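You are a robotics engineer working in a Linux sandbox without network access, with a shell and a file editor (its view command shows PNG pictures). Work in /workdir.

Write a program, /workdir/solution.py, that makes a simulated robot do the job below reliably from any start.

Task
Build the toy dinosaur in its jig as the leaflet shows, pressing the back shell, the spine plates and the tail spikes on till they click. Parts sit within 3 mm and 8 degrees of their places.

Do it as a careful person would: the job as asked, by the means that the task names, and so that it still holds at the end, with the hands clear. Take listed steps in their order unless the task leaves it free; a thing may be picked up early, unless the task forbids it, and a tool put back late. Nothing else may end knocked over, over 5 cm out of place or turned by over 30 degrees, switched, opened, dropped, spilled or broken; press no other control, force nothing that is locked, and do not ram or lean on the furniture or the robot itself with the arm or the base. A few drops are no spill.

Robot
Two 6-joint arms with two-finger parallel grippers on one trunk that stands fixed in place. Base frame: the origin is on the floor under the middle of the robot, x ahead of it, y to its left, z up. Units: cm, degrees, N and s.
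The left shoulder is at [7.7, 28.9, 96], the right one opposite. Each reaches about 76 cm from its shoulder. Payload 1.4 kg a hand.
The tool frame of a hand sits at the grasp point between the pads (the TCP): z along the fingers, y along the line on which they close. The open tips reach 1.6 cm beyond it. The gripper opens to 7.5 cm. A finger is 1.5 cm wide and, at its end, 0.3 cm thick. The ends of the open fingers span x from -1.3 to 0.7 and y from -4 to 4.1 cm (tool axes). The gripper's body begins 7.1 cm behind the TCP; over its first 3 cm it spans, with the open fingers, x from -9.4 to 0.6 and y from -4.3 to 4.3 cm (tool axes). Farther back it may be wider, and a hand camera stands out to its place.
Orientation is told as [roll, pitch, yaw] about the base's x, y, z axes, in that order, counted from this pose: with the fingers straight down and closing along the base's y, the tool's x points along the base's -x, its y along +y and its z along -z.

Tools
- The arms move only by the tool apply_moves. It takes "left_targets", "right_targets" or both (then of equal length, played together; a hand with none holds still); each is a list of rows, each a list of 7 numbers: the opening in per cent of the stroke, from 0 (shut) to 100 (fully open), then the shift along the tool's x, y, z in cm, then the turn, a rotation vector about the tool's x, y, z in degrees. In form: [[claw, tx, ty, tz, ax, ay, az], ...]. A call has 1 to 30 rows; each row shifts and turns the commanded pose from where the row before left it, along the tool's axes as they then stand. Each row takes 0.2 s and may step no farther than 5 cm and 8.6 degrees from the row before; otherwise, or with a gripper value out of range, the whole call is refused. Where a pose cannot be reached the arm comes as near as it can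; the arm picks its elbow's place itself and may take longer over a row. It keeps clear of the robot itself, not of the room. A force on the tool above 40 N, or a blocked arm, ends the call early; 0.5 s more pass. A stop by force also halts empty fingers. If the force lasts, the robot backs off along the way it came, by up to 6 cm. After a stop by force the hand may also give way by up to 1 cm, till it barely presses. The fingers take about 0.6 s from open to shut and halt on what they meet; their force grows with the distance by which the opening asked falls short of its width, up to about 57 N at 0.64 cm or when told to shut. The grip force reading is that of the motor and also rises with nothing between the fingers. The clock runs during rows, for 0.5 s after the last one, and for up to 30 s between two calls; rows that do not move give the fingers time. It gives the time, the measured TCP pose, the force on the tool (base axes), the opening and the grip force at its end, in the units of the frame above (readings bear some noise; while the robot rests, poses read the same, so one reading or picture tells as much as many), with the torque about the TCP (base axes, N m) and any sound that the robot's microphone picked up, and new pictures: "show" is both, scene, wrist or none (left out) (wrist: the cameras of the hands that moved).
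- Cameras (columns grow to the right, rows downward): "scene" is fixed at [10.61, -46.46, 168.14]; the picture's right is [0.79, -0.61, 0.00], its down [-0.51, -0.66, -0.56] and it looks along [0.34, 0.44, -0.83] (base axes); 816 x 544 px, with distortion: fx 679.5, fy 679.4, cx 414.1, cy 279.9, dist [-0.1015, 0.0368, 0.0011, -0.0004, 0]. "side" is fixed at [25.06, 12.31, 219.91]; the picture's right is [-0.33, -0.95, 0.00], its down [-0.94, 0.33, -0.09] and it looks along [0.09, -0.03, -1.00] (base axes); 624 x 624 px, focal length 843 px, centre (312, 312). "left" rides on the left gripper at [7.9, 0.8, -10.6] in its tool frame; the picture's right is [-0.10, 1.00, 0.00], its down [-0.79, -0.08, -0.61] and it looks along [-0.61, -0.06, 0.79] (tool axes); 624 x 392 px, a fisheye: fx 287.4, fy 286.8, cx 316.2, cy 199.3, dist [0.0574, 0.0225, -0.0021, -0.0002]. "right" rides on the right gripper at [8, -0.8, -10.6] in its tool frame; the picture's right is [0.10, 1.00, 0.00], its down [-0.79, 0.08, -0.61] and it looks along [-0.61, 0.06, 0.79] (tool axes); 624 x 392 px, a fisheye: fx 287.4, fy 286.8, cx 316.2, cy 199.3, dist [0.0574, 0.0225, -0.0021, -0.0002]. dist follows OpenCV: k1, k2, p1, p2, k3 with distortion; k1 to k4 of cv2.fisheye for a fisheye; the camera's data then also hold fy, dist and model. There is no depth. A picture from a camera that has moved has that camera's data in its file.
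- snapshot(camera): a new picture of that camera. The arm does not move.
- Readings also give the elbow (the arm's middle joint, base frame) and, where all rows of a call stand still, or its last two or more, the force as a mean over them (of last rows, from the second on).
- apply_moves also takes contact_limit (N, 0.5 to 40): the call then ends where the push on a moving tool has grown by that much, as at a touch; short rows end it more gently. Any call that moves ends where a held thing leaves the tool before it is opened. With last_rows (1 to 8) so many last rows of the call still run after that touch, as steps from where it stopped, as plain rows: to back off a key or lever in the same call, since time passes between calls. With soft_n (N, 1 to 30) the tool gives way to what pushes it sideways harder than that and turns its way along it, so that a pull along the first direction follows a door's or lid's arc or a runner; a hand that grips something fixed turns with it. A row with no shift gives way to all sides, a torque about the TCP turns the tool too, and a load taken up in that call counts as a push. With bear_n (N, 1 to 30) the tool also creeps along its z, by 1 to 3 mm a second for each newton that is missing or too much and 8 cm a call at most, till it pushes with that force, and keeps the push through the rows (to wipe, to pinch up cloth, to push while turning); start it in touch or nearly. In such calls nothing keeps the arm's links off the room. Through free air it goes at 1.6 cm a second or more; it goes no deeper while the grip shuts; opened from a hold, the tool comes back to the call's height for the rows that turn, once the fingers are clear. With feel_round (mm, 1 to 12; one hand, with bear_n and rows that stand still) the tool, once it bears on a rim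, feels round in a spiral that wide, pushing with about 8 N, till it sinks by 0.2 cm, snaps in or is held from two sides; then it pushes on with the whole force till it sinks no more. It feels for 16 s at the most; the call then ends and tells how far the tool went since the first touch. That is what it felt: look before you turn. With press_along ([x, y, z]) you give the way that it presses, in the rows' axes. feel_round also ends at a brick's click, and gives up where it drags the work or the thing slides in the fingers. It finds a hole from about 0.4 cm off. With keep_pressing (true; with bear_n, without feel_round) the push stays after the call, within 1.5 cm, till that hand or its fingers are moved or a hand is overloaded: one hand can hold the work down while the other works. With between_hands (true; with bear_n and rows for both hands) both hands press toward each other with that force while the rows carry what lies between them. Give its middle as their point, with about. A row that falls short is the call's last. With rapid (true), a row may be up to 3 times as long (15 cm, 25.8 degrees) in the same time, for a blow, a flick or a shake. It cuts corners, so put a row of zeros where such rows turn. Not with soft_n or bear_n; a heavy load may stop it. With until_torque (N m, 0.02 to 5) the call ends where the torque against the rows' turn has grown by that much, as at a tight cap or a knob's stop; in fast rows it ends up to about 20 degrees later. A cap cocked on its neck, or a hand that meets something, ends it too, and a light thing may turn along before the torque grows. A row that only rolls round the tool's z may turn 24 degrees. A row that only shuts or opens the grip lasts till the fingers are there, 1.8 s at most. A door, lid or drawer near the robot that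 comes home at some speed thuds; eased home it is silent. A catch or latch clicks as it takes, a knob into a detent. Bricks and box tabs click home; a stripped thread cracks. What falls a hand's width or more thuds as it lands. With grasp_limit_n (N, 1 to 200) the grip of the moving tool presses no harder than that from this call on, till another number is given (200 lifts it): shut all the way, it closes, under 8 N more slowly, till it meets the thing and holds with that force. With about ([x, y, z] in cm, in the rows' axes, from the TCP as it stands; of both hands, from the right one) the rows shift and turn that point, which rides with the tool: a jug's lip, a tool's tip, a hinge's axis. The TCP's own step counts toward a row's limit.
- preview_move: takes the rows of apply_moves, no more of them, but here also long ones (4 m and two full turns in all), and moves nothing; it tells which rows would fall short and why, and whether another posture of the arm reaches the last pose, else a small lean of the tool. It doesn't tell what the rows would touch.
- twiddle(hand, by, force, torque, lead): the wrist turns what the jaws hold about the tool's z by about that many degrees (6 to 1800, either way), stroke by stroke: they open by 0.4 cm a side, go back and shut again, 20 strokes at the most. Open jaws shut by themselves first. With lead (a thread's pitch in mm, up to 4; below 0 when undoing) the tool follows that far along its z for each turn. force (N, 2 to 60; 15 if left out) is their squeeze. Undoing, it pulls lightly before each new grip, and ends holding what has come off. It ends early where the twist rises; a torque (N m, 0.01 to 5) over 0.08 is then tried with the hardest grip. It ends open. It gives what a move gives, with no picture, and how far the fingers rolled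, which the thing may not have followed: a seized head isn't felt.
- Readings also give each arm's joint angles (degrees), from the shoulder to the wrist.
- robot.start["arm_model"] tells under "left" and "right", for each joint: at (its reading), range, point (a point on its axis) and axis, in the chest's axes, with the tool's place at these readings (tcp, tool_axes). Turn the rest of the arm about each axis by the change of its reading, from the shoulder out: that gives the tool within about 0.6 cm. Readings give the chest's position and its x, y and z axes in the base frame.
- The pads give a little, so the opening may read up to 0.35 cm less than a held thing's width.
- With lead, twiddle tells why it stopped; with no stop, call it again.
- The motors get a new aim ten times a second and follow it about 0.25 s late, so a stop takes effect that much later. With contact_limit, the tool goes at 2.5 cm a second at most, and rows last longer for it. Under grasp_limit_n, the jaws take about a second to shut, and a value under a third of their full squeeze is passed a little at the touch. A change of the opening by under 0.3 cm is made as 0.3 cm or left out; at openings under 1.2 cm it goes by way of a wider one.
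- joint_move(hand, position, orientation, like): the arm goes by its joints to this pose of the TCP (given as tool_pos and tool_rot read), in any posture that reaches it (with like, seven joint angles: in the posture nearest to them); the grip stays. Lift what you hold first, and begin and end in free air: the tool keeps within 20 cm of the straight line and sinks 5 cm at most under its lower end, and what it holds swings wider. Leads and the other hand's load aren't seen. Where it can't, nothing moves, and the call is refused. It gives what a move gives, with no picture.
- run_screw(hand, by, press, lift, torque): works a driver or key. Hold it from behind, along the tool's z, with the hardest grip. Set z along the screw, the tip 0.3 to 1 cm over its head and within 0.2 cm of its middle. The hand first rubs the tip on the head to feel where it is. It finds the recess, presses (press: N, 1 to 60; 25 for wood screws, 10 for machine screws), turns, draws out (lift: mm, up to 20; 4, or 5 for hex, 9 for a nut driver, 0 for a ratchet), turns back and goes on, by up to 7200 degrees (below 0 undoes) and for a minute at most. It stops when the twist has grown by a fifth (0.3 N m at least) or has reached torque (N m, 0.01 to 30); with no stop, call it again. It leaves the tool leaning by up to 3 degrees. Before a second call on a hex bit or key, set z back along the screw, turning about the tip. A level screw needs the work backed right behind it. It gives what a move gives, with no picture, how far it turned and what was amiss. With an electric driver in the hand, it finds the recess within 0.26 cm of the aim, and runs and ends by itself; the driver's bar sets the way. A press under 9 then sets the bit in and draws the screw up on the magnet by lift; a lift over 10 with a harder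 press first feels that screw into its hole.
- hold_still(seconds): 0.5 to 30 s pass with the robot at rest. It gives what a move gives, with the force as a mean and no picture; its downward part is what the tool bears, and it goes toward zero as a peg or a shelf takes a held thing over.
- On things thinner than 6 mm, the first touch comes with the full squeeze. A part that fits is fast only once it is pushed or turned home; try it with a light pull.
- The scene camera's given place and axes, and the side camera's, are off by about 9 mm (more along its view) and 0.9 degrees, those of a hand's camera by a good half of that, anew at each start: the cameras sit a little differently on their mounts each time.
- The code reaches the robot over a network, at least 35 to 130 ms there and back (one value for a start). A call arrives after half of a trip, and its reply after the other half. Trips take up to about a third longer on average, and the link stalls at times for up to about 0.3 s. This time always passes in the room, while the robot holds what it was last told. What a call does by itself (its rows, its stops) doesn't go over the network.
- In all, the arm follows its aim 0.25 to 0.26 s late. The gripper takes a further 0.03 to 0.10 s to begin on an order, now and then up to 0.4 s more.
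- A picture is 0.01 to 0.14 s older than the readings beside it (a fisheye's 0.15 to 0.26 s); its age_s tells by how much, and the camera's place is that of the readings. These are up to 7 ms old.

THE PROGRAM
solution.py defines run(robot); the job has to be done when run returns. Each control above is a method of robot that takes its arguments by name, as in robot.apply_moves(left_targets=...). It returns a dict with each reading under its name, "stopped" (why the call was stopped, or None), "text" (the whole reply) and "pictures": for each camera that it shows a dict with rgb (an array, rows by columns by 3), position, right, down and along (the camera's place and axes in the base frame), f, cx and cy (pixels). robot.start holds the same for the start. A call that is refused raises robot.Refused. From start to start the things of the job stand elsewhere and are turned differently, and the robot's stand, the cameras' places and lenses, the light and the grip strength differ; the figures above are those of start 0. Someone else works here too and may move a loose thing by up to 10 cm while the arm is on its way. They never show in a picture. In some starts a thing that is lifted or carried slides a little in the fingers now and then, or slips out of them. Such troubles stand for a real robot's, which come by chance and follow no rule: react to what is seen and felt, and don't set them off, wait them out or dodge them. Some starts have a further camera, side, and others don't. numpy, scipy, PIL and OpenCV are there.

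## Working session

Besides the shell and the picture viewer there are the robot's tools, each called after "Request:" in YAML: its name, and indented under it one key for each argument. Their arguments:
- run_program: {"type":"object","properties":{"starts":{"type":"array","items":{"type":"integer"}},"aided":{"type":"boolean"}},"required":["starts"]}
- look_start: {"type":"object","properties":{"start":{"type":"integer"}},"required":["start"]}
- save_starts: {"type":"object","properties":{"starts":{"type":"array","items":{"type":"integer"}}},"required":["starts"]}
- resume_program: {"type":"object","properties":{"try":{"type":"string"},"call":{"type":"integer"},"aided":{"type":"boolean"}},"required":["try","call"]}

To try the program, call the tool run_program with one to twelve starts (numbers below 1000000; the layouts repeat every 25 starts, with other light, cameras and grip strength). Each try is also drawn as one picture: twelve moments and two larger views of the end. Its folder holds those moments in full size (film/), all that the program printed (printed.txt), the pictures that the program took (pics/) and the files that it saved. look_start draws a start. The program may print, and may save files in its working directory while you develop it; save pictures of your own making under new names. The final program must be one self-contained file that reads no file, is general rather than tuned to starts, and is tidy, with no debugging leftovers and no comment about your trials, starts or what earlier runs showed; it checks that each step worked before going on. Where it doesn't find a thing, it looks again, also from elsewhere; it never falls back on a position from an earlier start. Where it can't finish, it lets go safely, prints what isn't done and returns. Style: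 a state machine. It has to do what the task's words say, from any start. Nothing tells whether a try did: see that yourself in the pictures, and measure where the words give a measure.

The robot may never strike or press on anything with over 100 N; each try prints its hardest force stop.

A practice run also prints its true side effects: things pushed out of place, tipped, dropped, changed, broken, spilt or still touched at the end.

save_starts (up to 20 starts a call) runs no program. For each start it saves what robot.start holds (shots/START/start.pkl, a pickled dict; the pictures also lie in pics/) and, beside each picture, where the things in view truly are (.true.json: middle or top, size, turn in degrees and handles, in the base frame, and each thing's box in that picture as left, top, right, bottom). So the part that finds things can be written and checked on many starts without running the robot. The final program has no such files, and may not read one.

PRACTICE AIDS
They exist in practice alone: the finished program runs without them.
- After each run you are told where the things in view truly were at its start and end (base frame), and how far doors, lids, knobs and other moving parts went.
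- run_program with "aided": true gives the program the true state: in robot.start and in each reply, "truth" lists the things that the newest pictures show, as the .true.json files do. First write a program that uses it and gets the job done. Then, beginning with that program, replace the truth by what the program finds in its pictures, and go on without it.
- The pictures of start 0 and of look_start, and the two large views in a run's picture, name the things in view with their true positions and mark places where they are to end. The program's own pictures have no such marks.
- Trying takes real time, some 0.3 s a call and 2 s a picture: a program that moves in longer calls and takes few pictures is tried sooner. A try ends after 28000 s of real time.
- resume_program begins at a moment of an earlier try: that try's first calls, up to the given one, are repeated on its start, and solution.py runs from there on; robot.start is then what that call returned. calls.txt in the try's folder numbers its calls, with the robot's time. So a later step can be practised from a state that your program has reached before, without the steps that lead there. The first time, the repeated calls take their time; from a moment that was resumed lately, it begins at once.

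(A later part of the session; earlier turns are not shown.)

```bash
cd /workdir && cat src/g_scene.py src/h_finding.py
```

```text
# ---------------------------------------------------------------- the scene

def neutral_balance(rgb):
    """The colour cast of a picture, judged by its nearly grey parts."""
    rgb = rgb[::3, ::3].reshape(-1, 3).astype(float)
    colours, cast = chroma(rgb[(rgb.mean(1) > 90) & (rgb.mean(1) < 235)]), np.zeros(2)
    for radius in (0.2, 0.12, 0.07, 0.05):
        near = np.linalg.norm(colours - cast, axis=1) < radius
        if near.sum() > 50:
            cast = np.median(colours[near], 0)
    return cast


def rough_jig_position(pictures, bench):
    """Where the jig's origin lies in the base frame, roughly, by the colours of mat and jig."""
    cell, height = 0.5, 72.8
    ground = flat(np.mgrid[0:90:cell, -95:95:cell].reshape(2, -1).T, height)
    patch = flat(np.mgrid[-22:22:cell, -54:46:cell].reshape(2, -1).T, 0)
    painted = first_hit(bench, 500 * Z, unit(patch - 500 * Z))[1].reshape(88, 200)
    score = 0
    for picture in pictures:
        view = View(picture, camera_pose(picture), neutral_balance(picture["rgb"]))
        pixels = view.project(ground).reshape(180, 380, 2)
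        colours = view.sample(pixels)
        seen = view.contains(pixels) & (colours.mean(2) > 70)
        for paint, weight in ((MAT, 1), (BLUE, 3)):
            match = ((paint_match(colours, paint) - 0.3) * seen).astype(np.float32)
            score += weight * cv2.matchTemplate(match, (painted == paint) - np.float32(0.3), cv2.TM_CCORR)
    x, y = np.unravel_index(np.argmax(score), score.shape)
    return np.array([x * cell + 22, y * cell - 95 + 54, height])


def leaflet_pose(views):
    """The pose that puts the leaflet's dark picture, seen from above, where the views show it."""
    def on_page(*rows):
        spots = np.vstack([np.linspace(*row) for row in rows])
        return np.c_[0.5 * spots[:, 1], -spots[:, 0], 0.866 * spots[:, 1]]

    dark = on_page(((1.5, 2.8), (18.7, 2.8), 8), ((1.5, 7.5), (18.7, 7.5), 8), ((-16.8, 5.9), (-4.5, 2.6), 5),
                   ((1.4, 4), (1.4, 6.5), 3), ((18.8, 4), (18.8, 6.5), 3))
    light = on_page(((1.5, 1.8), (18.7, 1.8), 8), ((1.5, 8.5), (18.7, 8.5), 8), ((-16.8, 4.4), (-6, 1.8), 5),
                    ((0.4, 4), (0.4, 6.5), 3), ((19.8, 4), (19.8, 6.5), 3))
    shades = [np.where(v.open_pixels, np.log(v.image.mean(2) + 10), np.nan).astype(np.float32) for v in views]
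    best = np.array([22.0, 0, 0])
    for span in ((9, 14, 12), (1, 1.2, 2)):
        tries = best + np.array(list(itertools.product(*map(np.linspace, -np.array(span), span, (25, 31, 11)))))
        frames = np.array([pose((x, y, TABLE_Z), rotation(Z * yaw)) for x, y, yaw in tries])
        score = 0
        for view, shade in zip(views, shades):
            a, b = (cv2.remap(shade, view.project(carry(frames, points)).astype(np.float32), None,
                              cv2.INTER_NEAREST, borderValue=np.nan) for points in (light, dark))
            score += np.nansum(np.clip(a - b, -0.5, 0.5), axis=1)
        best = tries[np.argmax(score)]
    return frames[np.argmax(score)] if score.max() > 12 else None


class Scene:
    """What is known of the table and the things on it."""

    def __init__(self):
        self.bench = make_bench()
        self.leaflet = Body(make_leaflet((4.5, 6, 0)), pose((20, -2, TABLE_Z)), "leaflet")
        self.fixtures = [self.leaflet, WALL, TRAY]
        self.parts, self.last_seen = [], []
        self.steps = make_steps()
        self.sites = [*itertools.chain(*self.steps), *make_rack_slots()]

    def bodies(self, *without):
        return [*self.bench, *self.fixtures, *(part for part in self.parts if part not in without)]

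    def missing(self):
        return [kind for kind, count in COUNTS.items() if sum(part.name == kind for part in self.parts) < count]

    def overlaps(self, part):
        skin = carry(part.pose, part.shape.skin)
        return any(other.shape.clearance(carry(inverse(other.pose), skin), 0).min() < -0.35
                   for other in self.bodies(part) if other is not self.bench[1])

    def ground(self, points):
        """The height of the table or the bench under each point."""
        eye = 2000 * Z
        rays = unit(np.atleast_2d(points) - eye)
        return np.maximum(eye[2] + rays[:, 2] * first_hit(self.bench, eye, rays)[0], TABLE_Z).round(1)

    def resting(self, part, downs=None):
        """The nearest poses in which a part lies flat, one for each level under it."""
        down = max((part.pose[:3, :3] @ unit(d) for d in downs or RESTS[part.name]), key=lambda d: -d[2])
        frame = twisted(part.pose, np.r_[0, 0, 0, turn_onto(down, -Z)], part.centre)
        skin, bottom = carry(frame, part.shape.skin), carry(frame, part.shape.corners)[:, 2].min()
        return [shifted(frame, Z * (h - bottom)) for h in np.unique(self.ground(skin[skin[:, 2] < bottom + 0.5]))]

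    def nearest_rest(self, part, downs=None):
        return min(self.resting(part, downs), key=lambda frame: length(twist_between(frame, part.pose, part.pivot)[:3]))

    def measure(self, part, views, reaches=(8, 4), most=150):
        """Fits a loose part to the views. Returns how well they bear that out."""
        pairs, bodies, rests = [(v, part) for v in views if v.faces(part)], self.bodies(), self.resting(part)
        part.prior = (blend(rests[0], rests[-1], 0.5), stiffness([1, 1, 0.5 if len(rests) > 1 else 0.2], [5, 5, 15]))
        outlines = fit(pairs, [part], bodies, reaches, most)
        part.lies_flat = False
        for rest in self.resting(part):
            twist = twist_between(part.pose, rest, part.pivot)
            if abs(twist[2]) < 0.3 and length(twist[3:]) < 3.5:
                part.prior, part.lies_flat = (rest, stiffness([1, 1, 0.015], [0.4, 0.4, 15])), True
                outlines = fit(pairs, [part], bodies, (5, 3), most)
                break
        return support(outlines)

    def locate(self, view, bodies):
        """Fits the view to the bench. Returns how well the picture bears that out."""
        pairs, start = [(view, body) for body in self.bench], view.pose
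        spread = np.sqrt(np.diag(np.linalg.inv(view.prior[1])))
        if spread.max() < 0.5:
            quality = support(fit(pairs, [view], bodies, (8, 4)))
            if quality > 0.45:
                return quality
        view.pose = start
        pan_onto(view, self.bench, bodies, 50)
        return support(fit(pairs, [view], bodies, (20, 10, 5, 4)))

    def expectation(self, part, view):
        """The prior of a part's pose. Its height and tilt follow from what it rests on; a low view can't tell its range."""
        if part.site is not None:
            seat = part.site.pose
            drift = twist_between(seat, part.pose, part.pivot) * [1, 1, 0, 0, 0, 1]
            return twisted(seat, drift, carry(seat, part.pivot)), stiffness([0.12, 0.12, 0.03], 1.5)
        if part.lies_flat:
            sight = unit(part.centre - view.eye)
            spread = [0.4 * sight[2] ** 2 + 0.01, 0.4, 0.015]
            return self.nearest_rest(part), stiffness(spread, [0.4, 0.4, 5], rotation(Z * heading(sight)))
        return part.pose, stiffness([0.3, 0.3, 0.08], 3)

    def track(self, part, view, bodies):
        """Fits a known part to a view. A loose spike may have rolled, or tipped onto its cone."""
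        starts, fits = [part.pose], []
        if part.name == "spike" and part.lies_flat:
            rests = [self.nearest_rest(part, [down]) for down in RESTS[part.name]]
            starts += [rest @ pose(Y * roll) for rest in rests for roll in (0, -0.6, 0.6)]
        for part.pose in starts:
            part.prior = self.expectation(part, view)
            fits.append((support(fit([(view, part)], [part], bodies, (10, 5))), part.pose, part.prior))
        part.quality, part.pose, part.prior = max(fits, key=lambda found: found[0] + 0.08 * (found is fits[0]))

    def look(self, arm, *parts):
        """Takes a picture, and corrects by it the poses of the hand and of these parts."""
        view, bodies = arm.view(), self.bodies() + gripper(arm.partner.pose, arm.partner.width)
        view.quality = self.locate(view, bodies)
        before = [part.pose for part in parts]
        for part in parts:
            self.track(part, view, bodies)
        seen = [part for part in parts if part.quality > (0.6 if part.fixed else 0.4)]
        if seen:
            outlines = fit([(view, body) for body in self.bench + seen], [view, *seen], bodies, (4, 3))
            view.quality = support(outlines)
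        for part, frame in zip(parts, before):
            part.pose = part.pose if part in seen else frame
        prior = arm.pose  # dev
        if view.quality > 0.45:
            arm.calibration.learn(view.pose @ inverse(arm.mount), view.covariance)
        view.pose = arm.pose @ arm.mount
        note(' look#%d %.2f' % (pictures(), view.quality), show(twist_between(prior, arm.pose)), *('| %s %.2f %s' % (p.name, p.quality, show(twist_between(f, p.pose, p.pivot))) for p, f in zip(parts, before)))  # dev
        return view

    def forget(self, part):
        self.last_seen.append(part.centre * [1, 1, 0])
        part.move_to(part.pose)
        self.parts.remove(part)

    def is_gone(self, view, part):
        """Whether a view plainly shows that a part is not where it was."""
        pixels = np.argwhere(cv2.erode(view.covered_by([part]), np.ones((3, 3))) & view.open_pixels)[:, ::-1]
        if len(pixels) < 60 or unit(view.eye - part.centre)[2] < 0.35:
            return False
        pixels = pixels[::len(pixels) // 200 + 1]
        free = first_hit([part, *self.bodies(part)], view.eye, view.rays(pixels))[2] == 0
        return free.mean() > 0.7 and paint_match(view.sample(pixels[None, free])[0], part.paint).mean() < 0.2

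    def review(self, view, *without):
        """Forgets the loose parts that have been moved. Returns whether there were any."""
        gone = [part for part in self.parts
                if part not in without and not part.fixed and view.faces(part, 35) and self.is_gone(view, part)]
        for part in gone:
            note('GONE', part.name, part.centre)  # dev
            self.forget(part)
        return bool(gone)

    def balance_colours(self, arm, view):
        """Sets a camera's colour balance by the mat in one of its pictures."""
        points = flat(np.mgrid[-16:15:1.5, -46:38:1.5].reshape(2, -1).T)
        pixels = view.project(points)
        seen = view.contains(pixels) & (first_hit(self.bench + view.blockers, view.eye, unit(points - view.eye))[1] == MAT)
        arm.balance = arm.balance + np.median(chroma(view.sample(pixels[None, seen])[0]), 0) - MAT_CHROMA


# ---------------------------------------------------------------- finding parts

class Search:
    """Explains the coloured patches in some views by the parts that are still missing."""

    def __init__(self, scene, views):
        self.scene, self.views = scene, views
        self.backdrops = {view: self.backdrop(view) for view in views}
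        self.evidence = functools.cache(self.evidence)

    def backdrop(self, view):
        """Masks of where a view shows the table's working area, the white things on it, and the mat."""
        rays = view.rays(np.mgrid[1:view.size[0]:3, 1:view.size[1]:3].T.reshape(-1, 2))
        _, paint, which = first_hit([self.scene.leaflet, *self.scene.bench], view.eye, rays)
        x, y, _ = (view.eye + rays * (2 - view.eye[2]) / np.minimum(rays[:, 2:], -1e-3)).T
        x0, x1, y0, y1 = TABLE_EDGES
        masks = (x < x0) | (x > x1) | (y < y0) | (y > y1) | (which == 0), paint == WHITE, paint == MAT
        away, white, mat = (cv2.dilate(cv2.resize(np.uint8(mask).reshape(-1, (view.size[0] + 1) // 3), tuple(view.size)),
                                       np.ones((5, 5))) > 0 for mask in masks)
        return view.open_pixels & ~away, white, mat

    def evidence(self, view, paint):
        """Per pixel: 1 if it shows the paint and no known part does, -1 if surely not, else 0."""
        area, white, mat = self.backdrops[view]
        shows = view.paints == paint
        if paint == CREAM:
            shows |= (view.paints == GLARE) & mat & ~white
        shows = cv2.morphologyEx(np.uint8(shows), cv2.MORPH_OPEN, np.ones((3, 3))) > 0
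        parts = [part for part in self.scene.parts if part.pose is not None and view.faces(part, 200)]
        known = cv2.dilate(view.covered_by([part for part in parts if part.paint == paint]), np.ones((5, 5))) > 0
        hidden = white | (view.covered_by(parts) > 0) | (view.paints == GLARE)
        if paint == CREAM:
            hidden |= mat & (view.paints != MAT)
        return np.select([~area | known, shows, hidden], [0, 1, 0], -1).astype(np.float32)

    def patches(self, paint, least_area):
        """(view, pixel, area in square cm) of the unexplained patches of a paint, the plainest first."""
        found = []
        for view in self.views:
            evidence = self.evidence(view, paint)
            count, labels, stats, middles = cv2.connectedComponentsWithStats(np.uint8(evidence > 0))
            cut = np.bincount(labels[cv2.erode(np.abs(evidence), np.ones((3, 3))) == 0], minlength=count)
            for size, middle, cut_off in list(zip(stats[:, 4], middles, cut))[1:]:
                distance = length(view.on_level(middle, 1) - view.eye)
                area = size * (distance / view.focal[0]) ** 2
                if size > 25 and distance < 50 and least_area < area < 160:
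                    found.append((distance * (1 + 0.5 * cut_off / size ** 0.5), view, middle, area))
        return [patch[1:] for patch in sorted(found, key=lambda patch: patch[0])]

    def guesses(self, view, pixel, kind):
        """(score, pose) of a part's resting poses whose silhouette best fits a patch."""
        shape, ground = SHAPES[kind], self.scene.ground(view.on_level(pixel, 1))[0]
        zoom = min(1, 16 * length(view.on_level(pixel, 1) - view.eye) / (shape.radius * view.focal[0]))
        warp = np.c_[np.eye(2) * zoom, 36 - pixel * zoom]
        evidence = cv2.warpAffine(cv2.GaussianBlur(self.evidence(view, shape.paints[0]), (0, 0), 0.4 / zoom), warp, (73, 73))
        found = []
        for down in RESTS[kind]:
            lying = turned(turn_onto(down, -Z)) @ pose(-shape.centre)
            height = ground - carry(lying, shape.corners)[:, 2].min()
            frames = np.array([turned(Z * yaw) @ lying for yaw in range(0, 360, 15)])
            silhouettes = (view.project(carry(frames, shape.corners) + view.on_level(pixel, height)) - pixel) * zoom + 23
            for frame, corners in zip(frames, silhouettes):
                inside = fill_silhouette(np.zeros((47, 47), np.float32), shape, corners)
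                template = 1.7 * inside - 0.7 * cv2.dilate(inside, np.ones((5, 5)))
                _, score, _, spot = cv2.minMaxLoc(cv2.matchTemplate(evidence, template, cv2.TM_CCORR))
                centre = view.on_level(pixel + (np.array(spot) - 13) / zoom, height)
                found.append((score / np.abs(template).sum(), shifted(frame, centre)))
        return found

    def agreement(self, part):
        """How far the part's silhouette shows its paint in all the views, from -1 to 1."""
        total = weight = 0
        for view in self.views:
            if view.faces(part):
                inside = self.evidence(view, part.paint)[cv2.erode(view.covered_by([part]), np.ones((3, 3))) > 0]
                total, weight = total + inside.sum(), weight + np.abs(inside).sum() + 0.05 * len(inside)
        return total / max(weight, 20)

    def candidates(self, view, pixel, kinds):
        """(score, part) for the likeliest explanations of a patch."""
        tried, found = [], []
        ranked = sorted(((score, kind, frame) for kind in kinds for score, frame in self.guesses(view, pixel, kind)),
                        key=lambda guess: -guess[0])
        for score, kind, frame in ranked:
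            if score < max(0.25, ranked[0][0] - 0.15) or len(found) == 8:
                break
            if not any(kind == other and mismatch(kind, frame, done)[1] < 25 for other, done in tried):
                tried.append((kind, frame))
                part = Part(kind, frame)
                self.scene.measure(part, [view], (8, 4))
                quality = self.scene.measure(part, self.views, (10, 5))
                found.append((min(quality + 0.2, 1) * self.agreement(part) + 0.3 * (quality - 0.8), part))
        return found

    def seated(self):
        """Adds the parts that stand in a site, as the plates do in their rack."""
        for site in self.scene.sites:
            parts = [Part(kind, site.pose) for kind in self.scene.missing() if site.takes(kind)]
            part = max(parts, key=self.agreement, default=None)
            if part is not None and self.agreement(part) > 0.6:
                part.move_to(site.pose, site)
                self.scene.parts.append(part)
                self.evidence.cache_clear()

    def run(self):
        """Adds the parts that are found to the scene, the surest first, and returns the loose ones."""
        self.seated()
        added, studied = [], {}
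        for bar, paint in itertools.product((0.75, 0.6, 0.4), (GREEN, TEAL, YELLOW, ORANGE, RED, CREAM)):
            while kinds := [kind for kind in self.scene.missing() if SHAPES[kind].paints[0] == paint]:
                part = self.best(kinds, bar, studied)
                if part is None:
                    break
                self.scene.parts.append(part)
                self.evidence.cache_clear()
                added.append(part)
        return added

    def best(self, kinds, bar, studied):
        """A part of one of these kinds that explains some patch with a score over the bar."""
        for view, pixel, area in self.patches(SHAPES[kinds[0]].paints[0], 0.4):
            fitting = [kind for kind in kinds if 0.12 < area / SHAPES[kind].radius ** 2 < 6]
            key = view, *pixel, *fitting
            if key not in studied:
                studied[key] = self.candidates(view, pixel, fitting) if fitting else []
            for score, part in sorted(studied[key], key=lambda candidate: -candidate[0]):
                if score > bar and self.agreement(part) > bar and not self.scene.overlaps(part):
                    part.score = score; part.rivals = [(p.name, round(s, 2)) for s, p in studied[key] if p is not part and (p.name != part.name or mismatch(p.name, p.pose, part.pose)[1] > 20)]  # dev
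                    return part
        return None
```

```bash
cd /workdir
cat dev/ent.py; python3 dev/ent.py 027 | head -150
```

```text
# ent.py RUNprefix [filter] : the last approach points and the results of each entering
import sys,re,glob
for f in sorted(glob.glob('/workdir/runs/%s*/log.txt'%sys.argv[1])):
  for l in open(f):
    w=l.split()
    if len(w)<3: continue
    if w[2]=='PLAN': m=re.match(r'PLAN (.*) (left|right) cost (\S+) from (\[.*?\]) to (.*?) (\[.*?\]) .*\], \[(.*?)\], \[',' '.join(w[2:])); name=m[1].replace(' on the ','@').replace(' plate','')+' '+m[2][0]+(' stage' if m[5]!=m[1] else '')+' z'+m[7].replace(' ','')
    if w[2]=='enter' and re.search(sys.argv[2] if len(sys.argv)>2 else '',name):
        t=l.split('|')[1].split('>')[0].split()
        print(f.split('/')[3][-2:],w[0],name,' '.join(t[-2:]),'>',l.split('>')[1].split(']')[0].strip()+']')
26 91 belly shell l z0.0,0.0,-1.0 -5,6,18 0,-0,-0 > -7 [0.2 -0.4 -0.7|-0.1 -0.1 0.1]
26 150 leg r z-0.5,0.0,-0.87 1,6,17 -7,-5,0 > -1 [-1.2 -2.0 -0.1|-0.1 0.4 -0.1]
26 207 leg l z0.0,0.0,-1.0 -3,1,31 -4,1,2 > 3 [-0.1 -0.3 0.3|0.2 -0.6 -0.4]
26 305 leg l z-0.38,0.0,-0.92 2,-5,4 2,-3,2 > 6 [0.2 0.5 0.6|0.1 -0.9 0.2]
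26 359 leg l z0.5,0.0,-0.87 -5,3,8 -5,2,-1 > 29 [1.3 -0.3 2.9|0.2 -0.1 0.1]
26 416 head l z-0.5,0.0,-0.87 -17,-3,16 -17,-3,3 > 1 [0.1 -1.5 0.1|-0.5 -2.5 -0.0]
26 467 tail l z0.0,0.0,-1.0 -7,14,7 -13,7,-25 > 29 [0.4 -0.7 2.9|-0.0 0.6 0.1]
26 531 back shell l z0.38,0.0,-0.92 -1,-4,9 -1,3,-5 > 27 [-0.2 0.4 2.7|-0.3 -0.3 0.1]
26 615 small@back r z0.5,0.0,-0.87 15,18,11 -3,-2,-17 > 29 [-0.1 0.7 2.9|0.3 -0.2 0.2]
26 674 medium@back r z-0.5,0.0,-0.87 1,7,23 -9,-7,-2 > 14 [-0.3 0.3 1.4|0.0 -0.6 0.0]
26 734 large@back r z0.38,0.0,-0.92 -8,-2,14 -11,-6,-1 > 19 [-0.3 -0.0 1.9|-0.5 0.2 0.1]
26 795 medium@back r z-0.26,0.0,-0.97 -18,-18,-14 > 57 [-0.0 -1.2 3.3|-0.5 -0.1 -0.3]
26 847 small@back r z0.26,0.0,-0.97 -5,-6,9 4,1,-1 > 10 [0.6 0.1 1.0|-0.7 -0.3 0.1]
26 906 small@head r z-0.61,0.0,-0.79 7,12,35 3,6,4 > 59 [6.2 3.4 3.3|1.7 -2.6 0.2]
26 944 small@head r z-0.61,0.0,-0.79 -2,8,40 2,-6,2 > 55 [3.3 1.6 0.4|-1.3 -2.3 -0.2]
26 970 small@head r z-0.61,0.0,-0.79 4,-8,34 1,-15,-18 > 12 [0.9 0.1 1.2|-2.4 2.3 0.1]
26 1001 small@head r z-0.61,0.0,-0.79 -8,-1,8 -6,0,2 > -1 [0.3 1.5 -0.1|0.4 -0.5 0.1]
26 1052 small@head l z0.0,0.0,-1.0 -3,-2,6 -7,-1,-1 > -1 [-1.4 0.7 -0.1|7.5 -2.4 -0.1]
26 1181 small@head r z0.61,0.0,-0.79 -16,-27,-32 > 16 [-0.8 -1.8 1.6|-0.5 0.1 -0.1]
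26 1210 small@head r z0.61,0.0,-0.79 15,20,47 -9,-5,-22 > 44 [0.8 0.8 4.4|0.6 -0.1 -0.5]
26 1231 small@head r z0.61,0.0,-0.79 -12,-18,-9 > -67 [-1.3 -0.4 -6.7|-0.4 0.5 0.1]
26 1262 small@head r z0.61,0.0,-0.79 8,16,31 -17,-17,-54 > 15 [-0.0 0.5 1.5|0.1 0.2 -0.0]
26 1291 small@head r z0.61,0.0,-0.79 3,11,18 -18,-13,-18 > 28 [0.2 0.9 2.8|0.2 0.5 0.0]
26 1323 small@head r z0.61,0.0,-0.79 11,6,7 -2,-10,-19 > -32 [-3.4 -0.4 -3.2|0.0 1.0 0.3]
27 91 belly shell l z0.26,0.0,-0.97 -5,-0,20 -9,1,-4 > -7 [-0.2 -0.4 -0.7|0.0 -0.1 0.3]
27 149 leg l z-0.38,0.0,-0.92 1,8,7 -1,1,-6 > 6 [0.3 -0.0 0.6|-1.0 -0.4 0.1]
27 295 leg l z0.38,0.0,-0.92 -7,8,-5 > 34 [1.3 -0.4 3.4|0.2 0.0 -1.7]
27 394 leg r z-0.61,0.0,-0.79 0,7,7 -10,-5,-6 > 1 [-0.5 -0.4 0.1|0.3 0.1 -0.0]
27 588 leg r z0.5,0.0,-0.87 -4,-10,4 8,1,-4 > 43 [1.6 0.5 4.3|0.2 -0.8 -0.2]
27 617 leg r z0.5,0.0,-0.87 -8,7,9 -5,3,-3 > 49 [1.6 0.1 4.9|-0.4 -0.2 0.1]
27 646 leg r z0.5,0.0,-0.87 4,2,12 -2,-7,-0 > 38 [1.6 1.1 3.8|-0.7 -0.6 -0.1]
27 703 head r z0.71,0.0,-0.71 -10,2,11 -13,-1,-42 > 34 [-0.5 0.4 3.4|-0.1 0.4 -0.2]
27 758 tail r z-0.26,0.0,-0.97 4,2,11 -1,-6,-4 > 105 [0.4 0.1 10.5|-0.6 -0.7 -0.1]
27 787 tail r z-0.26,0.0,-0.97 15,1,31 7,1,4 > -3 [0.2 1.2 -0.3|-0.5 0.1 0.6]
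27 850 back shell l z0.79,0.0,-0.61 2,-1,11 -6,1,-0 > 25 [0.3 -0.9 2.5|-0.9 -0.0 -0.1]
27 931 small@back r z0.71,0.0,-0.71 3,4,54 4,-2,-1 > -118 [1.0 -0.4 -11.8|-0.0 0.2 -0.5]
27 962 small@back r z0.71,0.0,-0.71 9,6,30 -7,-5,-34 > 17 [-0.1 0.4 1.7|-0.2 -0.1 -0.0]
27 1001 small@back r z0.71,0.0,-0.71 1,7,14 -7,-2,-10 > -125 [0.5 1.2 -12.5|-0.1 -0.5 0.1]
27 1038 small@back r z0.71,0.0,-0.71 7,-2,18 -10,-14,-11 > 53 [1.5 -0.1 -6.5|-0.1 -0.2 -0.3]
27 1085 small@back r z0.71,0.0,-0.71 8,12,8 -3,-11,-3 > 54 [0.6 -0.3 -16.9|-1.0 -0.8 0.1]
27 1120 small@back r z0.71,0.0,-0.71 7,-10,8 -4,-13,-37 > -66 [-0.5 -1.2 -6.6|-0.5 0.4 -0.3]
27 1158 small@back r z0.71,0.0,-0.71 -22,-12,-11 > -143 [-1.1 -1.1 -14.3|-0.9 -0.5 -0.1]
27 1195 small@back r z0.71,0.0,-0.71 13,3,23 -3,-8,-8 > 67 [0.8 2.3 0.6|0.5 -0.1 0.1]
27 1234 small@back r z0.71,0.0,-0.71 -18,-3,23 -7,-6,-13 > -53 [1.9 0.1 -5.3|-0.3 -0.7 -0.1]
28 91 belly shell l z0.0,0.0,-1.0 -2,4,24 -2,4,1 > -0 [-0.3 0.2 -0.0|-0.2 -0.8 0.1]
28 159 leg l z-0.38,0.0,-0.92 -5,8,5 -13,10,-10 > 7 [0.8 0.3 0.7|0.2 -0.8 -0.3]
28 221 leg l z0.0,0.0,-1.0 3,2,4 3,2,-8 > 2 [0.4 -0.4 0.2|1.0 -1.4 -0.1]
28 316 leg r z-0.26,0.0,-0.97 -3,-7,24 -7,-19,1 > 19 [-0.5 -1.5 1.9|-0.4 -0.8 -0.1]
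28 415 leg l z0.0,0.0,-1.0 -4,7,8 -6,8,-5 > 4 [0.0 0.6 0.4|-0.4 -0.7 0.0]
28 472 head l z0.5,0.0,-0.87 2,-6,5 -2,-2,1 > 15 [1.0 -0.8 1.5|-0.3 -0.1 -0.2]
28 528 tail l z0.0,0.0,-1.0 3,-3,7 1,4,-4 > 19 [-0.1 0.4 1.9|0.3 0.0 -0.1]
28 589 back shell l z-0.38,0.0,-0.92 6,-7,8 -1,2,-6 > 36 [1.4 -0.8 3.6|0.3 -1.0 -0.1]
28 667 small@back r z0.5,0.0,-0.87 8,12,10 0,-2,2 > 15 [0.9 1.4 1.5|0.4 -0.5 0.0]
28 739 medium@back l z-0.38,0.0,-0.92 2,-3,4 4,-3,3 > 75 [0.3 -0.5 7.5|-0.8 0.1 0.1]
28 763 medium@back l z-0.38,0.0,-0.92 -2,0,7 -4,0,4 > 20 [0.8 0.1 2.0|0.2 -0.1 0.3]
28 828 large@back r z0.38,0.0,-0.92 13,14,33 4,8,-0 > 17 [0.8 1.4 1.7|0.2 -0.8 0.1]
28 887 medium@back r z0.26,0.0,-0.97 4,15,6 3,12,2 > 72 [0.0 1.6 7.1|0.5 -0.5 0.3]
28 920 medium@back r z0.26,0.0,-0.97 4,6,4 8,6,3 > 72 [0.7 0.8 6.8|0.3 -0.4 -0.0]
28 962 medium@back r z0.26,0.0,-0.97 5,4,5 2,5,2 > 71 [0.1 1.0 7.0|1.1 -0.3 -0.1]
28 986 medium@back r z0.26,0.0,-0.97 8,18,13 6,13,-1 > 22 [0.7 2.6 2.2|0.1 -0.4 -0.1]
28 1043 small@back r z0.26,0.0,-0.97 3,4,4 5,8,-9 > 20 [0.2 1.3 2.0|0.5 -0.6 0.1]
28 1107 small@head l z-0.61,0.0,-0.79 -13,-3,6 -10,-4,3 > 56 [1.4 -2.5 -0.7|-0.0 0.1 0.3]
28 1165 medium@tail r z-0.13,0.0,-0.99 -3,-3,12 -4,-3,-2 > 25 [0.6 0.9 2.5|1.3 0.4 -0.0]
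28 1239 small@tail r z-0.13,0.0,-0.99 3,1,18 5,2,20 > 89 [0.4 0.2 8.9|1.1 -0.1 0.1]
28 1278 small@tail r z-0.13,0.0,-0.99 4,4,17 4,4,17 > 89 [0.3 0.7 8.6|-0.3 -1.1 0.0]
28 1313 small@tail r z-0.13,0.0,-0.99 7,11,10 -12,-8,-4 > 56 [0.7 1.1 4.9|0.4 -0.3 0.1]
28 1337 small@tail r z-0.13,0.0,-0.99 -5,-8,13 -11,-9,-4 > 58 [0.3 1.4 5.0|0.4 -0.4 0.0]
28 1362 small@tail r z-0.13,0.0,-0.99 -4,-8,9 -3,4,-5 > 49 [1.1 1.1 4.9|1.0 -0.1 -0.1]
28 1386 small@tail r z-0.13,0.0,-0.99 -3,8,12 -7,-5,-10 > 59 [1.4 -0.3 4.2|0.9 -0.8 -0.2]
28 1418 small@tail r z-0.13,0.0,-0.99 7,5,11 5,0,1 > 69 [0.9 1.8 6.8|0.7 -1.1 0.2]
28 1457 small@tail r z-0.13,0.0,-0.99 2,-2,20 1,14,-9 > 53 [1.4 2.4 4.5|1.6 0.5 -0.2]
28 1480 small@tail r z-0.13,0.0,-0.99 13,5,30 1,-8,30 > 102 [0.1 -0.5 10.2|0.3 -0.6 0.1]
28 1503 small@tail r z-0.13,0.0,-0.99 3,6,31 4,6,35 > 107 [-0.6 0.8 10.7|0.2 -0.7 0.0]
28 1531 small@tail r z-0.13,0.0,-0.99 -0,6,6 -4,-1,-14 > 16 [-0.1 -0.4 1.6|0.4 0.1 0.0]
28 1579 small@tail r z0.13,0.0,-0.99 0,1,16 -11,-12,-7 > 22 [-0.3 -0.4 2.2|0.2 -0.5 -0.0]
29 123 belly shell l z0.0,0.0,-1.0 -1,-1,18 1,-2,-2 > -19 [0.8 -0.1 -1.9|-0.1 0.0 -0.1]
29 187 leg l z-0.38,0.0,-0.92 -8,7,7 -11,6,-3 > 2 [0.2 0.2 0.2|-0.3 -0.4 0.2]
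29 246 leg l z0.0,0.0,-1.0 22,-8,37 2,-3,3 > -15 [0.5 -1.2 -1.5|0.8 0.6 -0.5]
29 340 leg l z-0.38,0.0,-0.92 -26,19,19 -22,16,1 > 7 [-0.0 0.6 0.7|-0.2 -0.4 0.2]
29 403 leg l z0.0,0.0,-1.0 3,-2,5 -7,5,-6 > -3 [-0.7 0.2 -0.3|-0.6 0.6 -0.2]
29 463 head r z0.71,0.0,-0.71 -14,-19,-11 > 27 [0.2 -0.6 2.7|-0.2 0.7 -0.4]
29 520 tail l z0.26,0.0,-0.97 3,-2,6 -3,1,-4 > 13 [0.8 -0.4 1.3|-0.5 -0.1 -0.2]
29 577 back shell l z0.13,0.0,-0.99 -3,4,12 -6,4,-7 > 21 [0.6 0.2 2.1|-0.0 -0.2 0.1]
29 650 small@back l z-0.61,0.0,-0.79 1,-0,11 -7,0,1 > 2 [0.2 -1.0 0.2|-0.5 -0.4 -0.0]
29 710 medium@back l z-0.5,0.0,-0.87 -1,-0,15 -2,1,1 > 6 [-0.4 0.1 0.6|-0.0 -0.1 0.1]
29 764 large@back r z0.5,0.0,-0.87 2,-2,27 0,-6,-5 > 10 [-0.1 0.2 1.0|0.3 -0.3 -0.1]
29 824 medium@back r z-0.5,0.0,-0.87 -7,1,20 -4,-6,1 > 67 [1.2 1.6 0.8|0.3 -0.9 0.0]
29 882 small@back r z-0.38,0.0,-0.92 -4,-3,8 -1,1,3 > 70 [0.8 1.0 6.8|0.4 -0.4 -0.4]
29 910 small@back r z-0.38,0.0,-0.92 1,-1,6 -1,-1,0 > 67 [0.3 0.8 6.9|0.6 -0.3 -0.2]
29 946 small@back r z-0.38,0.0,-0.92 4,3,6 7,4,2 > 72 [0.9 1.5 7.0|0.3 -0.4 -0.2]
29 970 small@back r z-0.38,0.0,-0.92 -8,2,16 4,14,-9 > 14 [0.9 2.9 1.4|0.6 -0.2 0.1]
29 1027 small@head l z-0.71,0.0,-0.71 -2,-7,6 -6,-1,1 > 6 [-0.2 -0.3 0.6|1.0 0.1 -0.1]
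29 1085 medium@tail r z-0.26,0.0,-0.97 1,2,16 -2,0,-10 > 3 [0.2 0.4 0.3|-0.1 0.1 0.1]
29 1156 small@tail r z0.13,0.0,-0.99 3,4,6 1,4,2 > 2 [-0.5 0.1 0.2|-0.0 0.1 0.1]
29 1205 small@tail r z-0.13,0.0,-0.99 4,5,6 -8,-8,-14 > 14 [-0.4 -0.5 1.4|0.1 0.1 -0.0]
29 1264 tail spike r z0.87,0.0,-0.5 1,-3,21 -2,-6,4 > 7 [2.1 1.5 0.7|0.5 -0.9 -0.2]
29 1367 tail spike r z0.87,0.0,-0.5 1,-2,12 -4,-2,0 > 9 [1.0 0.2 0.9|0.6 -0.1 -0.3]
29 1481 tail spike l z0.87,0.0,-0.5 7,-13,11 -0,5,3 > 68 [1.1 1.0 6.6|0.4 -1.4 0.3]
29 1515 tail spike l z0.87,0.0,-0.5 9,-17,15 -4,11,2 > 65 [0.1 1.6 2.1|1.2 -1.7 0.2]
29 1552 tail spike l z0.87,0.0,-0.5 10,-19,27 1,2,4 > 58 [2.4 -1.9 1.8|-1.7 -0.8 0.5]
30 91 belly shell l z0.0,0.0,-1.0 -6,7,10 12,-4,-4 > -10 [2.2 -0.9 -1.0|-0.2 -0.5 -0.1]
30 147 leg l z-0.26,0.0,-0.97 -1,4,10 -5,7,-13 > 14 [-0.2 0.5 1.4|0.0 0.1 0.1]
30 210 leg l z0.13,0.0,-0.99 -0,-7,5 -1,-7,1 > 3 [-0.5 -0.8 0.3|-0.1 0.0 -0.1]
30 310 leg l z-0.38,0.0,-0.92 2,2,10 6,-3,4 > 37 [0.6 0.1 3.7|-0.0 -0.4 0.0]
30 415 leg l z0.13,0.0,-0.99 6,-2,14 8,-3,-8 > -0 [0.7 -0.7 -0.0|-0.6 0.7 -0.1]
30 480 head l z0.38,0.0,-0.92 13,-8,19 -19,15,-7 > -11 [0.3 -0.2 -1.1|0.5 -0.4 -0.1]
30 535 tail l z0.13,0.0,-0.99 2,-3,21 -12,9,-15 > 6 [0.2 -0.2 0.6|-0.2 -0.4 -0.0]
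33 115 belly shell l z0.0,0.0,-1.0 3,-4,9 -11,2,-7 > -8 [0.4 -0.4 -0.8|0.1 0.2 -0.0]
33 170 leg l z-0.26,0.0,-0.97 1,-2,13 -3,-2,2 > 41 [-2.0 0.1 4.1|0.2 0.3 -0.0]
33 198 leg l z-0.26,0.0,-0.97 -4,10,13 3,6,-0 > 46 [-0.7 0.7 4.6|-0.2 -0.0 0.1]
33 224 leg l z-0.26,0.0,-0.97 -19,11,16 -25,13,-6 > 92 [-1.2 0.4 9.2|-0.4 0.3 0.0]
33 249 leg l z-0.26,0.0,-0.97 -3,1,19 -7,4,-8 > 87 [-2.0 0.4 8.7|0.2 -0.0 0.1]
33 275 leg l z-0.26,0.0,-0.97 -3,6,11 -6,8,3 > 67 [0.6 0.6 6.7|-0.5 0.2 0.0]
33 302 leg l z-0.26,0.0,-0.97 -6,4,5 -4,1,-0 > 51 [-1.4 -0.8 5.1|-0.7 -0.1 0.0]
33 334 leg l z-0.26,0.0,-0.97 -3,1,16 -13,2,-12 > 69 [-0.4 0.1 6.9|-0.1 -0.2 -0.2]
33 362 leg l z-0.26,0.0,-0.97 -9,8,11 -0,2,3 > 45 [-0.3 0.9 4.5|-0.6 0.0 0.2]
33 436 leg l z-0.38,0.0,-0.92 2,-1,8 -1,-1,-7 > -2 [0.1 0.3 -0.2|0.4 -0.9 0.1]
33 490 leg l z0.13,0.0,-0.99 20,-12,39 -14,2,-39 > 0 [-0.6 -0.0 0.0|0.5 0.4 0.1]
33 582 leg l z-0.38,0.0,-0.92 -20,6,11 -26,10,-1 > 82 [-0.1 0.1 8.2|0.7 -0.8 -0.1]
33 605 leg l z-0.38,0.0,-0.92 -0,4,44 -19,9,-2 > 42 [-0.3 0.6 4.2|-0.3 -0.1 -0.1]
33 633 leg l z-0.38,0.0,-0.92 -23,11,27 -31,18,-9 > 50 [-0.3 0.7 5.0|-0.5 -0.4 -0.0]
33 654 leg l z-0.38,0.0,-0.92 -40,14,5 -20,7,-6 > 89 [-0.5 -0.3 8.9|0.3 -0.7 0.1]
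33 686 leg l z-0.38,0.0,-0.92 -4,2,15 -2,1,3 > 105 [1.0 1.0 -0.5|0.3 -0.1 0.1]
33 829 leg l z0.26,0.0,-0.97 -0,-1,10 0,-1,1 > -9 [-0.1 -0.2 -0.9|-0.4 0.4 -0.2]
33 885 head l z0.13,0.0,-0.99 -3,0,11 -8,1,2 > 17 [0.5 -0.7 1.7|-0.3 0.3 -0.0]
33 941 tail l z0.13,0.0,-0.99 -3,-2,-2 > 13 [1.6 -1.4 1.3|-0.5 -0.4 -0.2]
33 1101 back shell l z0.0,0.0,-1.0 11,-6,9 5,-2,3 > 37 [-0.3 0.7 3.7|-0.7 0.2 0.0]
33 1175 small@back r stage z0.61,0.0,-0.79 20,5,19 0,-2,-16 > 54 [2.6 3.3 5.1|0.7 -0.6 0.2]
33 1202 small@back r stage z0.61,0.0,-0.79 -3,-1,16 -7,-7,-1 > -18 [-0.0 1.5 -1.8|0.1 0.3 0.3]
33 1265 small@back l z0.13,0.0,-0.99 6,-4,7 -37,7,-22 > 33 [-1.8 0.7 3.3|-0.3 0.4 0.0]
33 1325 medium@back r stage z0.5,0.0,-0.87 5,1,20 -6,-6,-13 > 49 [0.2 0.3 4.9|-0.3 -0.3 0.0]
33 1354 medium@back r stage z0.5,0.0,-0.87 7,-1,9 -4,-7,-15 > 53 [-1.1 1.3 -1.9|0.2 1.1 -0.1]
33 1409 medium@back l z0.26,0.0,-0.97 5,0,7 -5,5,-13 > 15 [0.1 0.3 1.5|-0.2 -0.3 -0.1]
33 1466 large@back r stage z0.0,-0.5,-0.87 -7,-3,41 -8,-21,-6 > 56 [2.4 -1.5 -1.3|0.7 -0.4 0.0]
33 1525 large@back l z0.26,0.0,-0.97 2,8,43 -10,11,1 > 18 [0.2 0.4 1.8|0.2 0.2 0.1]
33 1585 medium@back r z0.79,0.0,-0.61 -10,4,22 -11,2,2 > 65 [3.0 4.4 5.8|1.8 -0.7 0.5]
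33 1608 medium@back r z0.79,0.0,-0.61 -0,3,7 5,0,1 > 62 [3.0 2.6 5.9|0.6 -1.4 0.1]
33 1633 medium@back r z0.79,0.0,-0.61 2,4,13 -4,-0,-2 > 52 [-0.4 0.2 5.2|-0.0 -0.1 0.1]
33 1655 medium@back r z0.79,0.0,-0.61 -2,2,5 -2,1,2 > 56 [0.2 3.7 5.3|0.7 -0.8 0.4]
33 1679 medium@back r z0.79,0.0,-0.61 -4,-4,4 -4,-4,3 > 9 [1.4 0.6 0.9|0.6 -0.4 0.2]
33 1736 small@back r z0.71,0.0,-0.71 -7,-7,14 -4,-6,-10 > 63 [4.1 4.8 6.1|1.5 -0.9 0.3]
33 1755 small@back r z0.71,0.0,-0.71 13,8,23 -1,7,-15 > 40 [-0.4 1.7 4.0|0.1 -0.1 0.1]
33 1805 small@head r stage z0.0,-0.5,-0.87 -8,-1,7 -4,-14,4 > 41 [1.0 -0.6 4.1|0.4 -0.4 -0.2]
33 1825 small@head r stage z0.0,-0.5,-0.87 3,4,14 -11,-13,1 > 43 [-0.2 -1.1 4.3|0.1 0.1 -0.1]
33 1846 small@head r stage z0.0,-0.5,-0.87 -31,-31,2 > -4 [-3.7 -4.0 -0.4|-0.4 0.8 -0.4]
33 1907 small@head r stage z0.0,-0.5,-0.87 -8,-8,4 -2,-1,-23 > 44 [0.8 0.4 4.4|0.7 -0.2 -0.0]
33 1928 small@head r stage z0.0,-0.5,-0.87 2,7,4 -0,5,-2 > 37 [0.2 0.4 3.7|1.2 -1.1 -0.1]
```

```bash
cd /workdir && cat src/b1_models.py | sed -n 1,228p
```

```text
# ---------------------------------------------------------------- shapes

def box(x0, x1, y0, y1, z0, z1):
    return np.array(list(itertools.product((x0, x1), (y0, y1), (z0, z1))), float)


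def loft(rings, paint):
    return [(np.vstack(pair), paint) for pair in zip(rings, rings[1:])]


def circle(centre, radius, corners=12):
    """A level circle that runs clockwise, as the rim of a hole does."""
    angle = -np.linspace(0, 2 * np.pi, corners + 1)
    return np.asarray(centre, float) + radius * np.c_[np.cos(angle), np.sin(angle), 0 * angle]


def rectangle(x0, x1, y0, y1, z):
    return np.array([(x0, y0, z), (x1, y0, z), (x1, y1, z), (x0, y1, z), (x0, y0, z)], float)


# Per level z of a finger: its back edge (x) and its inner and outer face (y).
FINGER_LEVELS = [(1.63, -0.42, 0, 0.36), (0.9, -1.05, 0, 0.47), (0.2, -1.62, 0, 0.58), (-0.52, -2.1, 0, 0.69),
                 (-2.33, -3.87, 0.14, 1.43), (-3.25, -4.7, 0.22, 1.8), (-4.15, -5.95, 0.3, 2.17),
                 (-5.9, -9.4, 0.45, 2.7)]
FINGERS = [Shape(loft([box(back, 0.42, side * inner, side * outer, z, z)[::2]
                       for z, back, inner, outer in FINGER_LEVELS], DARK)) for side in (1, -1)]
PALM = Shape([(box(-9.4, 0.6, -4.4, 4.4, -11, -6.9), DARK), (box(-9, 0.8, -6.4, 6.4, -7, -5.6), DARK)])


def gripper(tool, width):
    return [Body(FINGERS[0], tool @ pose(Y * width / 2), "finger"),
            Body(FINGERS[1], tool @ pose(-Y * width / 2), "finger"), Body(PALM, tool, "palm")]


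def oval(a, b, power=2.0, corners=16):
    """A superellipse with these half axes, as rows of two coordinates."""
    angle = np.linspace(0, 2 * np.pi, corners, endpoint=False)
    ring = np.c_[np.cos(angle), np.sin(angle)].round(9)
    return np.sign(ring) * np.abs(ring) ** (2 / power) * [a, b]


def section(x, half_width, bottom, top, power=2.0, corners=16):
    ring = oval(half_width, (top - bottom) / 2, power, corners) + [0, (top + bottom) / 2]
    return np.insert(ring, 0, x, axis=1)


def level(z, half_depth, half_width, power=2.0, corners=16, x=0.0, y=0.0):
    return np.insert(oval(half_depth, half_width, power, corners) + [x, y], 2, z, axis=1)


def stud(height, neck, reach, flange, thickness):
    """A flanged stud that stands out along -x."""
    return [(np.vstack([section(x, radius, height - radius, height + radius) for x in ends]), GREEN)
            for radius, ends in ((neck, (0.05, -reach)), (flange, (-reach, -reach - thickness)))]


def boss(x, z, paint):
    return np.vstack([level(h, 0.93, 0.48, 2.9, 12, x) for h in (z, z - 1.2)]), paint


def slot(x, z):
    return rectangle(x - 0.43, x + 0.43, -0.18, 0.18, z)[::-1], Z


def mirrored(points):
    return [np.asarray(points, float) * [x, y, 1] for x in (1, -1) for y in (1, -1)]


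def flat(points, z=0.0):
    return np.insert(np.asarray(points, float), 2, z, axis=1)


def make_bench():
    """Jig, mat and racks. The origin lies on the mat under the cradle; the head end is +y."""
    jig = [(box(-2.6, 2.6, -6.87, 6.87, 1, 3.8), WHITE), (box(-5.44, 5.44, -19.46, 15.96, 0, 1), BLUE),
           (box(-4.71, -3.3, 10.22, 14.23, 1, 1.01), WHITE), (box(-4.71, -3.3, -18.02, -14.01, 1, 1.01), WHITE)]
    jig_rims = [(rectangle(-2.6, 2.6, -6.87, 6.87, 3.8), Z)]
    for half, y0, y1 in ((1.65, 11.04, 13.51), (2.19, -17.99, -14.33)):
        jig.append((box(-half, half, y0, y1, 1, 4.2), WHITE))
        jig += [(box(side * half, side * (half - 0.35), y0, y1, 4.2, 4.69), WHITE) for side in (1, -1)]
        top = rectangle(0.35 - half, half - 0.35, y0, y1, 4.2)
        jig_rims += [(top[:2], Z), (top[2:4], Z)]
    racks = [(3.5, 11.98, -42.75, -23.77), (-3, 0, -40.75, -24.76)]
    rack_rims = [(rectangle(*rack, 1.2), Z) for rack in racks]
    rack_rims += [(circle((-1.5, -38.76 + 4 * k, 1.2), 0.26), Z) for k in range(4)]
    mat = [(box(*MAT_EDGES, TABLE_Z, 0), MAT), (box(-17.04, -15.61, -45.78, -36.77, 0, 0.01), WHITE)]
    return [Body(Shape(jig, jig_rims), np.eye(4), "jig"), Body(Shape(mat), np.eye(4), "mat"),
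            Body(Shape([(box(*rack, 0, 1.2), WHITE) for rack in racks], rack_rims), np.eye(4), "racks")]


def make_leaflet(leeway=(0, 0, 0)):
    """The leaflet on its stand, swollen by a leeway. The origin is the middle of its lower edge."""
    corners = np.vstack([box(0, 20, -21, 21, 0, 0.5), box(15, 15.5, -21, 21, 26.5, 26.5)])
    return Shape([(np.vstack([corners + shift for shift in mirrored(leeway)]), WHITE)])


def make_belly():
    """The origin is the middle of the top face; x runs along the shell."""
    stations = [(4.37, 2.71, 2.6), (5.22, 2.6, 2.42), (5.98, 2.25, 2.24), (6.54, 1.79, 1.87), (6.8, 1.24, 1.38)]
    notch = 0.88

    def wall(x, width, depth, z):
        return x, width * (1 - (z / depth) ** 3.8) ** (1 / 3.8), -z

    keel = [wall(*s, notch + (s[2] - notch) * share) for s in stations for share in (0, 0.3, 0.6, 0.85, 0.97)]
    edge = [(3.61, 2.71, 2.6)] + stations
    corner = [wall(*s, z) for s in edge for z in (0, notch)] + [*box(3.61, 6.8, 0.51, 0.51, -notch, 0)[::1]]
    pieces = [np.vstack(mirrored(keel)), box(-2.79, 2.79, -2.7, 2.7, -notch, 0), *mirrored(corner)]
    middle = [(2.11, 0), (2.11, 2.34), (2.79, 2.34), (2.79, 2.7), (0, 2.7)]
    end = [(3.61, 2.34), (4.39, 2.34), (4.39, 1.09), (6.44, 1.09), (6.44, 0.51), (6.8, 0.51),
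           *[s[:2] for s in edge[::-1]], (3.61, 2.34)]
    rims = [(line[::way], Z) for face in (middle, end) for line, way in zip(mirrored(flat(face)), (1, -1, -1, 1))]
    rims += [(circle(centre, 0.23), Z) for centre in mirrored((*PEG, 0))]
    return Shape([(piece, CREAM) for piece in pieces], rims)


def make_back():
    """The origin is the middle of the face that meets the belly."""
    plan = np.vstack(mirrored(flat([(0.675, 1), (0.778, 0.957), (0.937, 0.718), (0.985, 0.533), (1, 0.4)])))
    rings = [plan * [a, b, 0] + Z * z for z, a, b in ((0, 6.79, 2.68), (0.78, 6.8, 2.66), (1.56, 6.53, 2.52),
                                                      (2.27, 5.93, 2.0), (3.05, 4.12, 1.3), (3.5, 2.13, 0.43))]
    pegs = [(np.vstack([level(z, 0.2, 0.2, 2, 8, x, y) for z in (0.1, -0.6)]), TEAL)
            for x, y, _ in mirrored((*PEG, 0))]
    return Shape(loft(rings[:4], TEAL) + [(np.vstack(rings[3:]), TEAL)] + pegs
                 + [boss(*s, TEAL) for s in BACK_SLOTS], [slot(*s) for s in BACK_SLOTS])


def make_leg():
    """The origin lies under the flat inner face; x points to the toes."""
    rings = [level(z, a, b, 2.6, 20, a) for z, a, b in (
        (0, 0.96, 1.14), (0.1, 0.98, 1.18), (1.39, 0.77, 0.89), (2.33, 0.8, 0.97), (3.56, 0.885, 1.29),
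        (4.67, 0.885, 1.29), (5.35, 0.705, 0.98), (5.7, 0.39, 0.4))]
    return Shape([(np.vstack(rings[a:b]), GREEN) for a, b in ((0, 3), (2, 4), (3, 6), (5, 8))]
                 + stud(4.35, 0.35, 0.54, 0.62, 0.21))


def make_head():
    """The origin lies under the face that carries the stud; x points to the snout."""
    rings = [section(*s, 2.83, 20) for s in (
        (0, 1.19, 0, 2.58), (2.08, 1.0, 0.32, 2.42), (3.63, 0.865, 0.38, 2.12), (4.89, 1.07, 0, 2.24),
        (6.41, 0.915, 0.05, 1.75), (7.48, 0.63, 0.15, 1.27), (7.81, 0.24, 0.44, 0.97))]
    return Shape([(np.vstack(rings[a:b]), GREEN) for a, b in ((0, 2), (1, 3), (2, 4), (3, 5), (4, 7))]
                 + stud(1.05, 0.45, 0.52, 0.775, 0.2) + [boss(*NECK_SLOT, GREEN)], [slot(*NECK_SLOT)])


def make_tail():
    """The origin lies under the face that carries the stud; x points to the club."""
    rings = [section(*s, 20) for s in (
        (0, 1.185, 0, 2.59, 2.85), (3.23, 1.005, 0.03, 2.14, 2.85), (6.21, 0.825, 0.04, 1.57, 2.85),
        (7.27, 1.595, 0, 1.45, 4.8), (11.22, 1.595, 0, 1.47, 4.8), (12.07, 0.7, 0.37, 1.13, 4.8),
        (12.19, 0.25, 0.51, 0.93, 4.8))]
    return Shape([(np.vstack(rings[a:b]), GREEN) for a, b in ((0, 3), (2, 4), (3, 7))]
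                 + stud(1.05, 0.45, 0.52, 0.775, 0.2) + [boss(*s, GREEN) for s in TAIL_SLOTS],
                 [slot(*s) for s in TAIL_SLOTS] + [(circle(hole, 0.225), Z) for hole in CLUB_HOLES])


def make_plate(half_width, height, paint):
    """The origin is the middle of the shoulder over the tab; x runs along the plate."""
    edge = [(0.7, 0.15, 0), (half_width, 0.15, 0.466 * height), (0.16, 0.15, height)]
    face = [(0.64, 0.25, 0.06), (half_width - 0.08, 0.25, 0.466 * height), (0.11, 0.25, height - 0.08)]
    return Shape([(np.vstack(mirrored(edge + face)), paint), (box(-0.4, 0.4, -0.15, 0.15, -0.7, 0.1), paint)])


def make_spike():
    """The origin is the middle of the shoulder over the pin."""
    body = np.vstack([level(z, r, r) for z, r in ((0, 0.6), (0.9, 0.6), (2.58, 0.15))])
    return Shape([(body, CREAM), (np.vstack([level(z, 0.2, 0.2, 2, 8) for z in (0.1, -0.63)]), CREAM)])


TABLE_Z = -0.8
MAT_EDGES = (-17.46, 15.42, -47.21, 38.73)
TABLE_EDGES = (-21, 45, -66, 54)
WALL = Body(Shape([(box(-70, 70, -80, -66, -5, 80), WHITE)]), np.eye(4), "wall")
TRAY = Body(Shape([(box(5.5, 50, 46.5, 110, 30, 48), DARK)]), np.eye(4), "tray")
PEG = (1.3, 1.6)
BACK_SLOTS = [(4.8, 3.12), (2.4, 3.52), (0, 3.62), (-2.4, 3.52), (-4.8, 3.12)]
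NECK_SLOT = (1.71, 2.68)
TAIL_SLOTS = [(1.61, 2.6), (4.3, 2.14)]
CLUB_HOLES = [(x, y, 1.41) for y in (0.9, -0.9) for x in (8.11, 10.51)]
SHAPES = {"belly": make_belly(), "back": make_back(), "leg": make_leg(), "head": make_head(),
          "tail": make_tail(), "spike": make_spike(), "small plate": make_plate(0.94, 1.89, YELLOW),
          "medium plate": make_plate(1.05, 2.45, ORANGE), "large plate": make_plate(1.1, 2.96, RED)}
COUNTS = {"belly": 1, "back": 1, "leg": 4, "head": 1, "tail": 1, "spike": 4,
          "small plate": 4, "medium plate": 3, "large plate": 1}
PLATES = [kind for kind in SHAPES if "plate" in kind]
# The directions, in a part's own axes, that can point down while it lies loose.
RESTS = {"belly": [-Z, Z], "back": [-Z, (0, 0.74, 0.67), (0, -0.74, 0.67)],
         "leg": [-Z, (1, 0, 0.04), (-0.45, 0.89, -0.03), (-0.45, -0.89, -0.03), (0, 1, -0.03), (0, -1, -0.03),
                 (-0.98, 0, -0.2)],
         "head": [-Z, (0.03, 1, 0), (0.03, -1, 0), (0.19, 0, 0.98)],
         "tail": [-Z, (-0.05, 1, 0), (-0.05, -1, 0), (0.13, 0, 0.99)],
         "spike": [X, (0.966, 0, 0.258)], **{kind: [Y] for kind in PLATES}}


def twins(kind):
    """The turns of a part about its own z that leave it looking the same."""
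    return [turned(Z * angle) for angle in ((0,) if kind in ("leg", "head", "tail") else (0, 180))]


def mismatch(kind, frame, other):
    """By how many cm and degrees two poses of a part differ."""
    turn = min(length(twist_between(frame @ twin, other)[3:]) for twin in twins(kind))
    return (length(twist_between(frame, other, SHAPES[kind].centre)[:3]),
            angle_between(frame[:3, 2], other[:3, 2]) if kind == "spike" else turn)


class Part(Body):
    """A piece of the toy. It lies loose, is held, or sits in a site."""

    def __init__(self, kind, frame):
        super().__init__(SHAPES[kind], frame, kind)
        self.paint = self.shape.paints[0]
        self.site = None
        self.lies_flat = False
        self.quality = 0.0

    @property
    def fixed(self):
        return self.site is not None and self.site.done

    def move_to(self, frame, site=None):
        if self.site is not None:
            self.site.part, self.site.done = None, False
        self.pose, self.site, self.lies_flat = frame, site, False
        if site is not None:
            site.part = self
```

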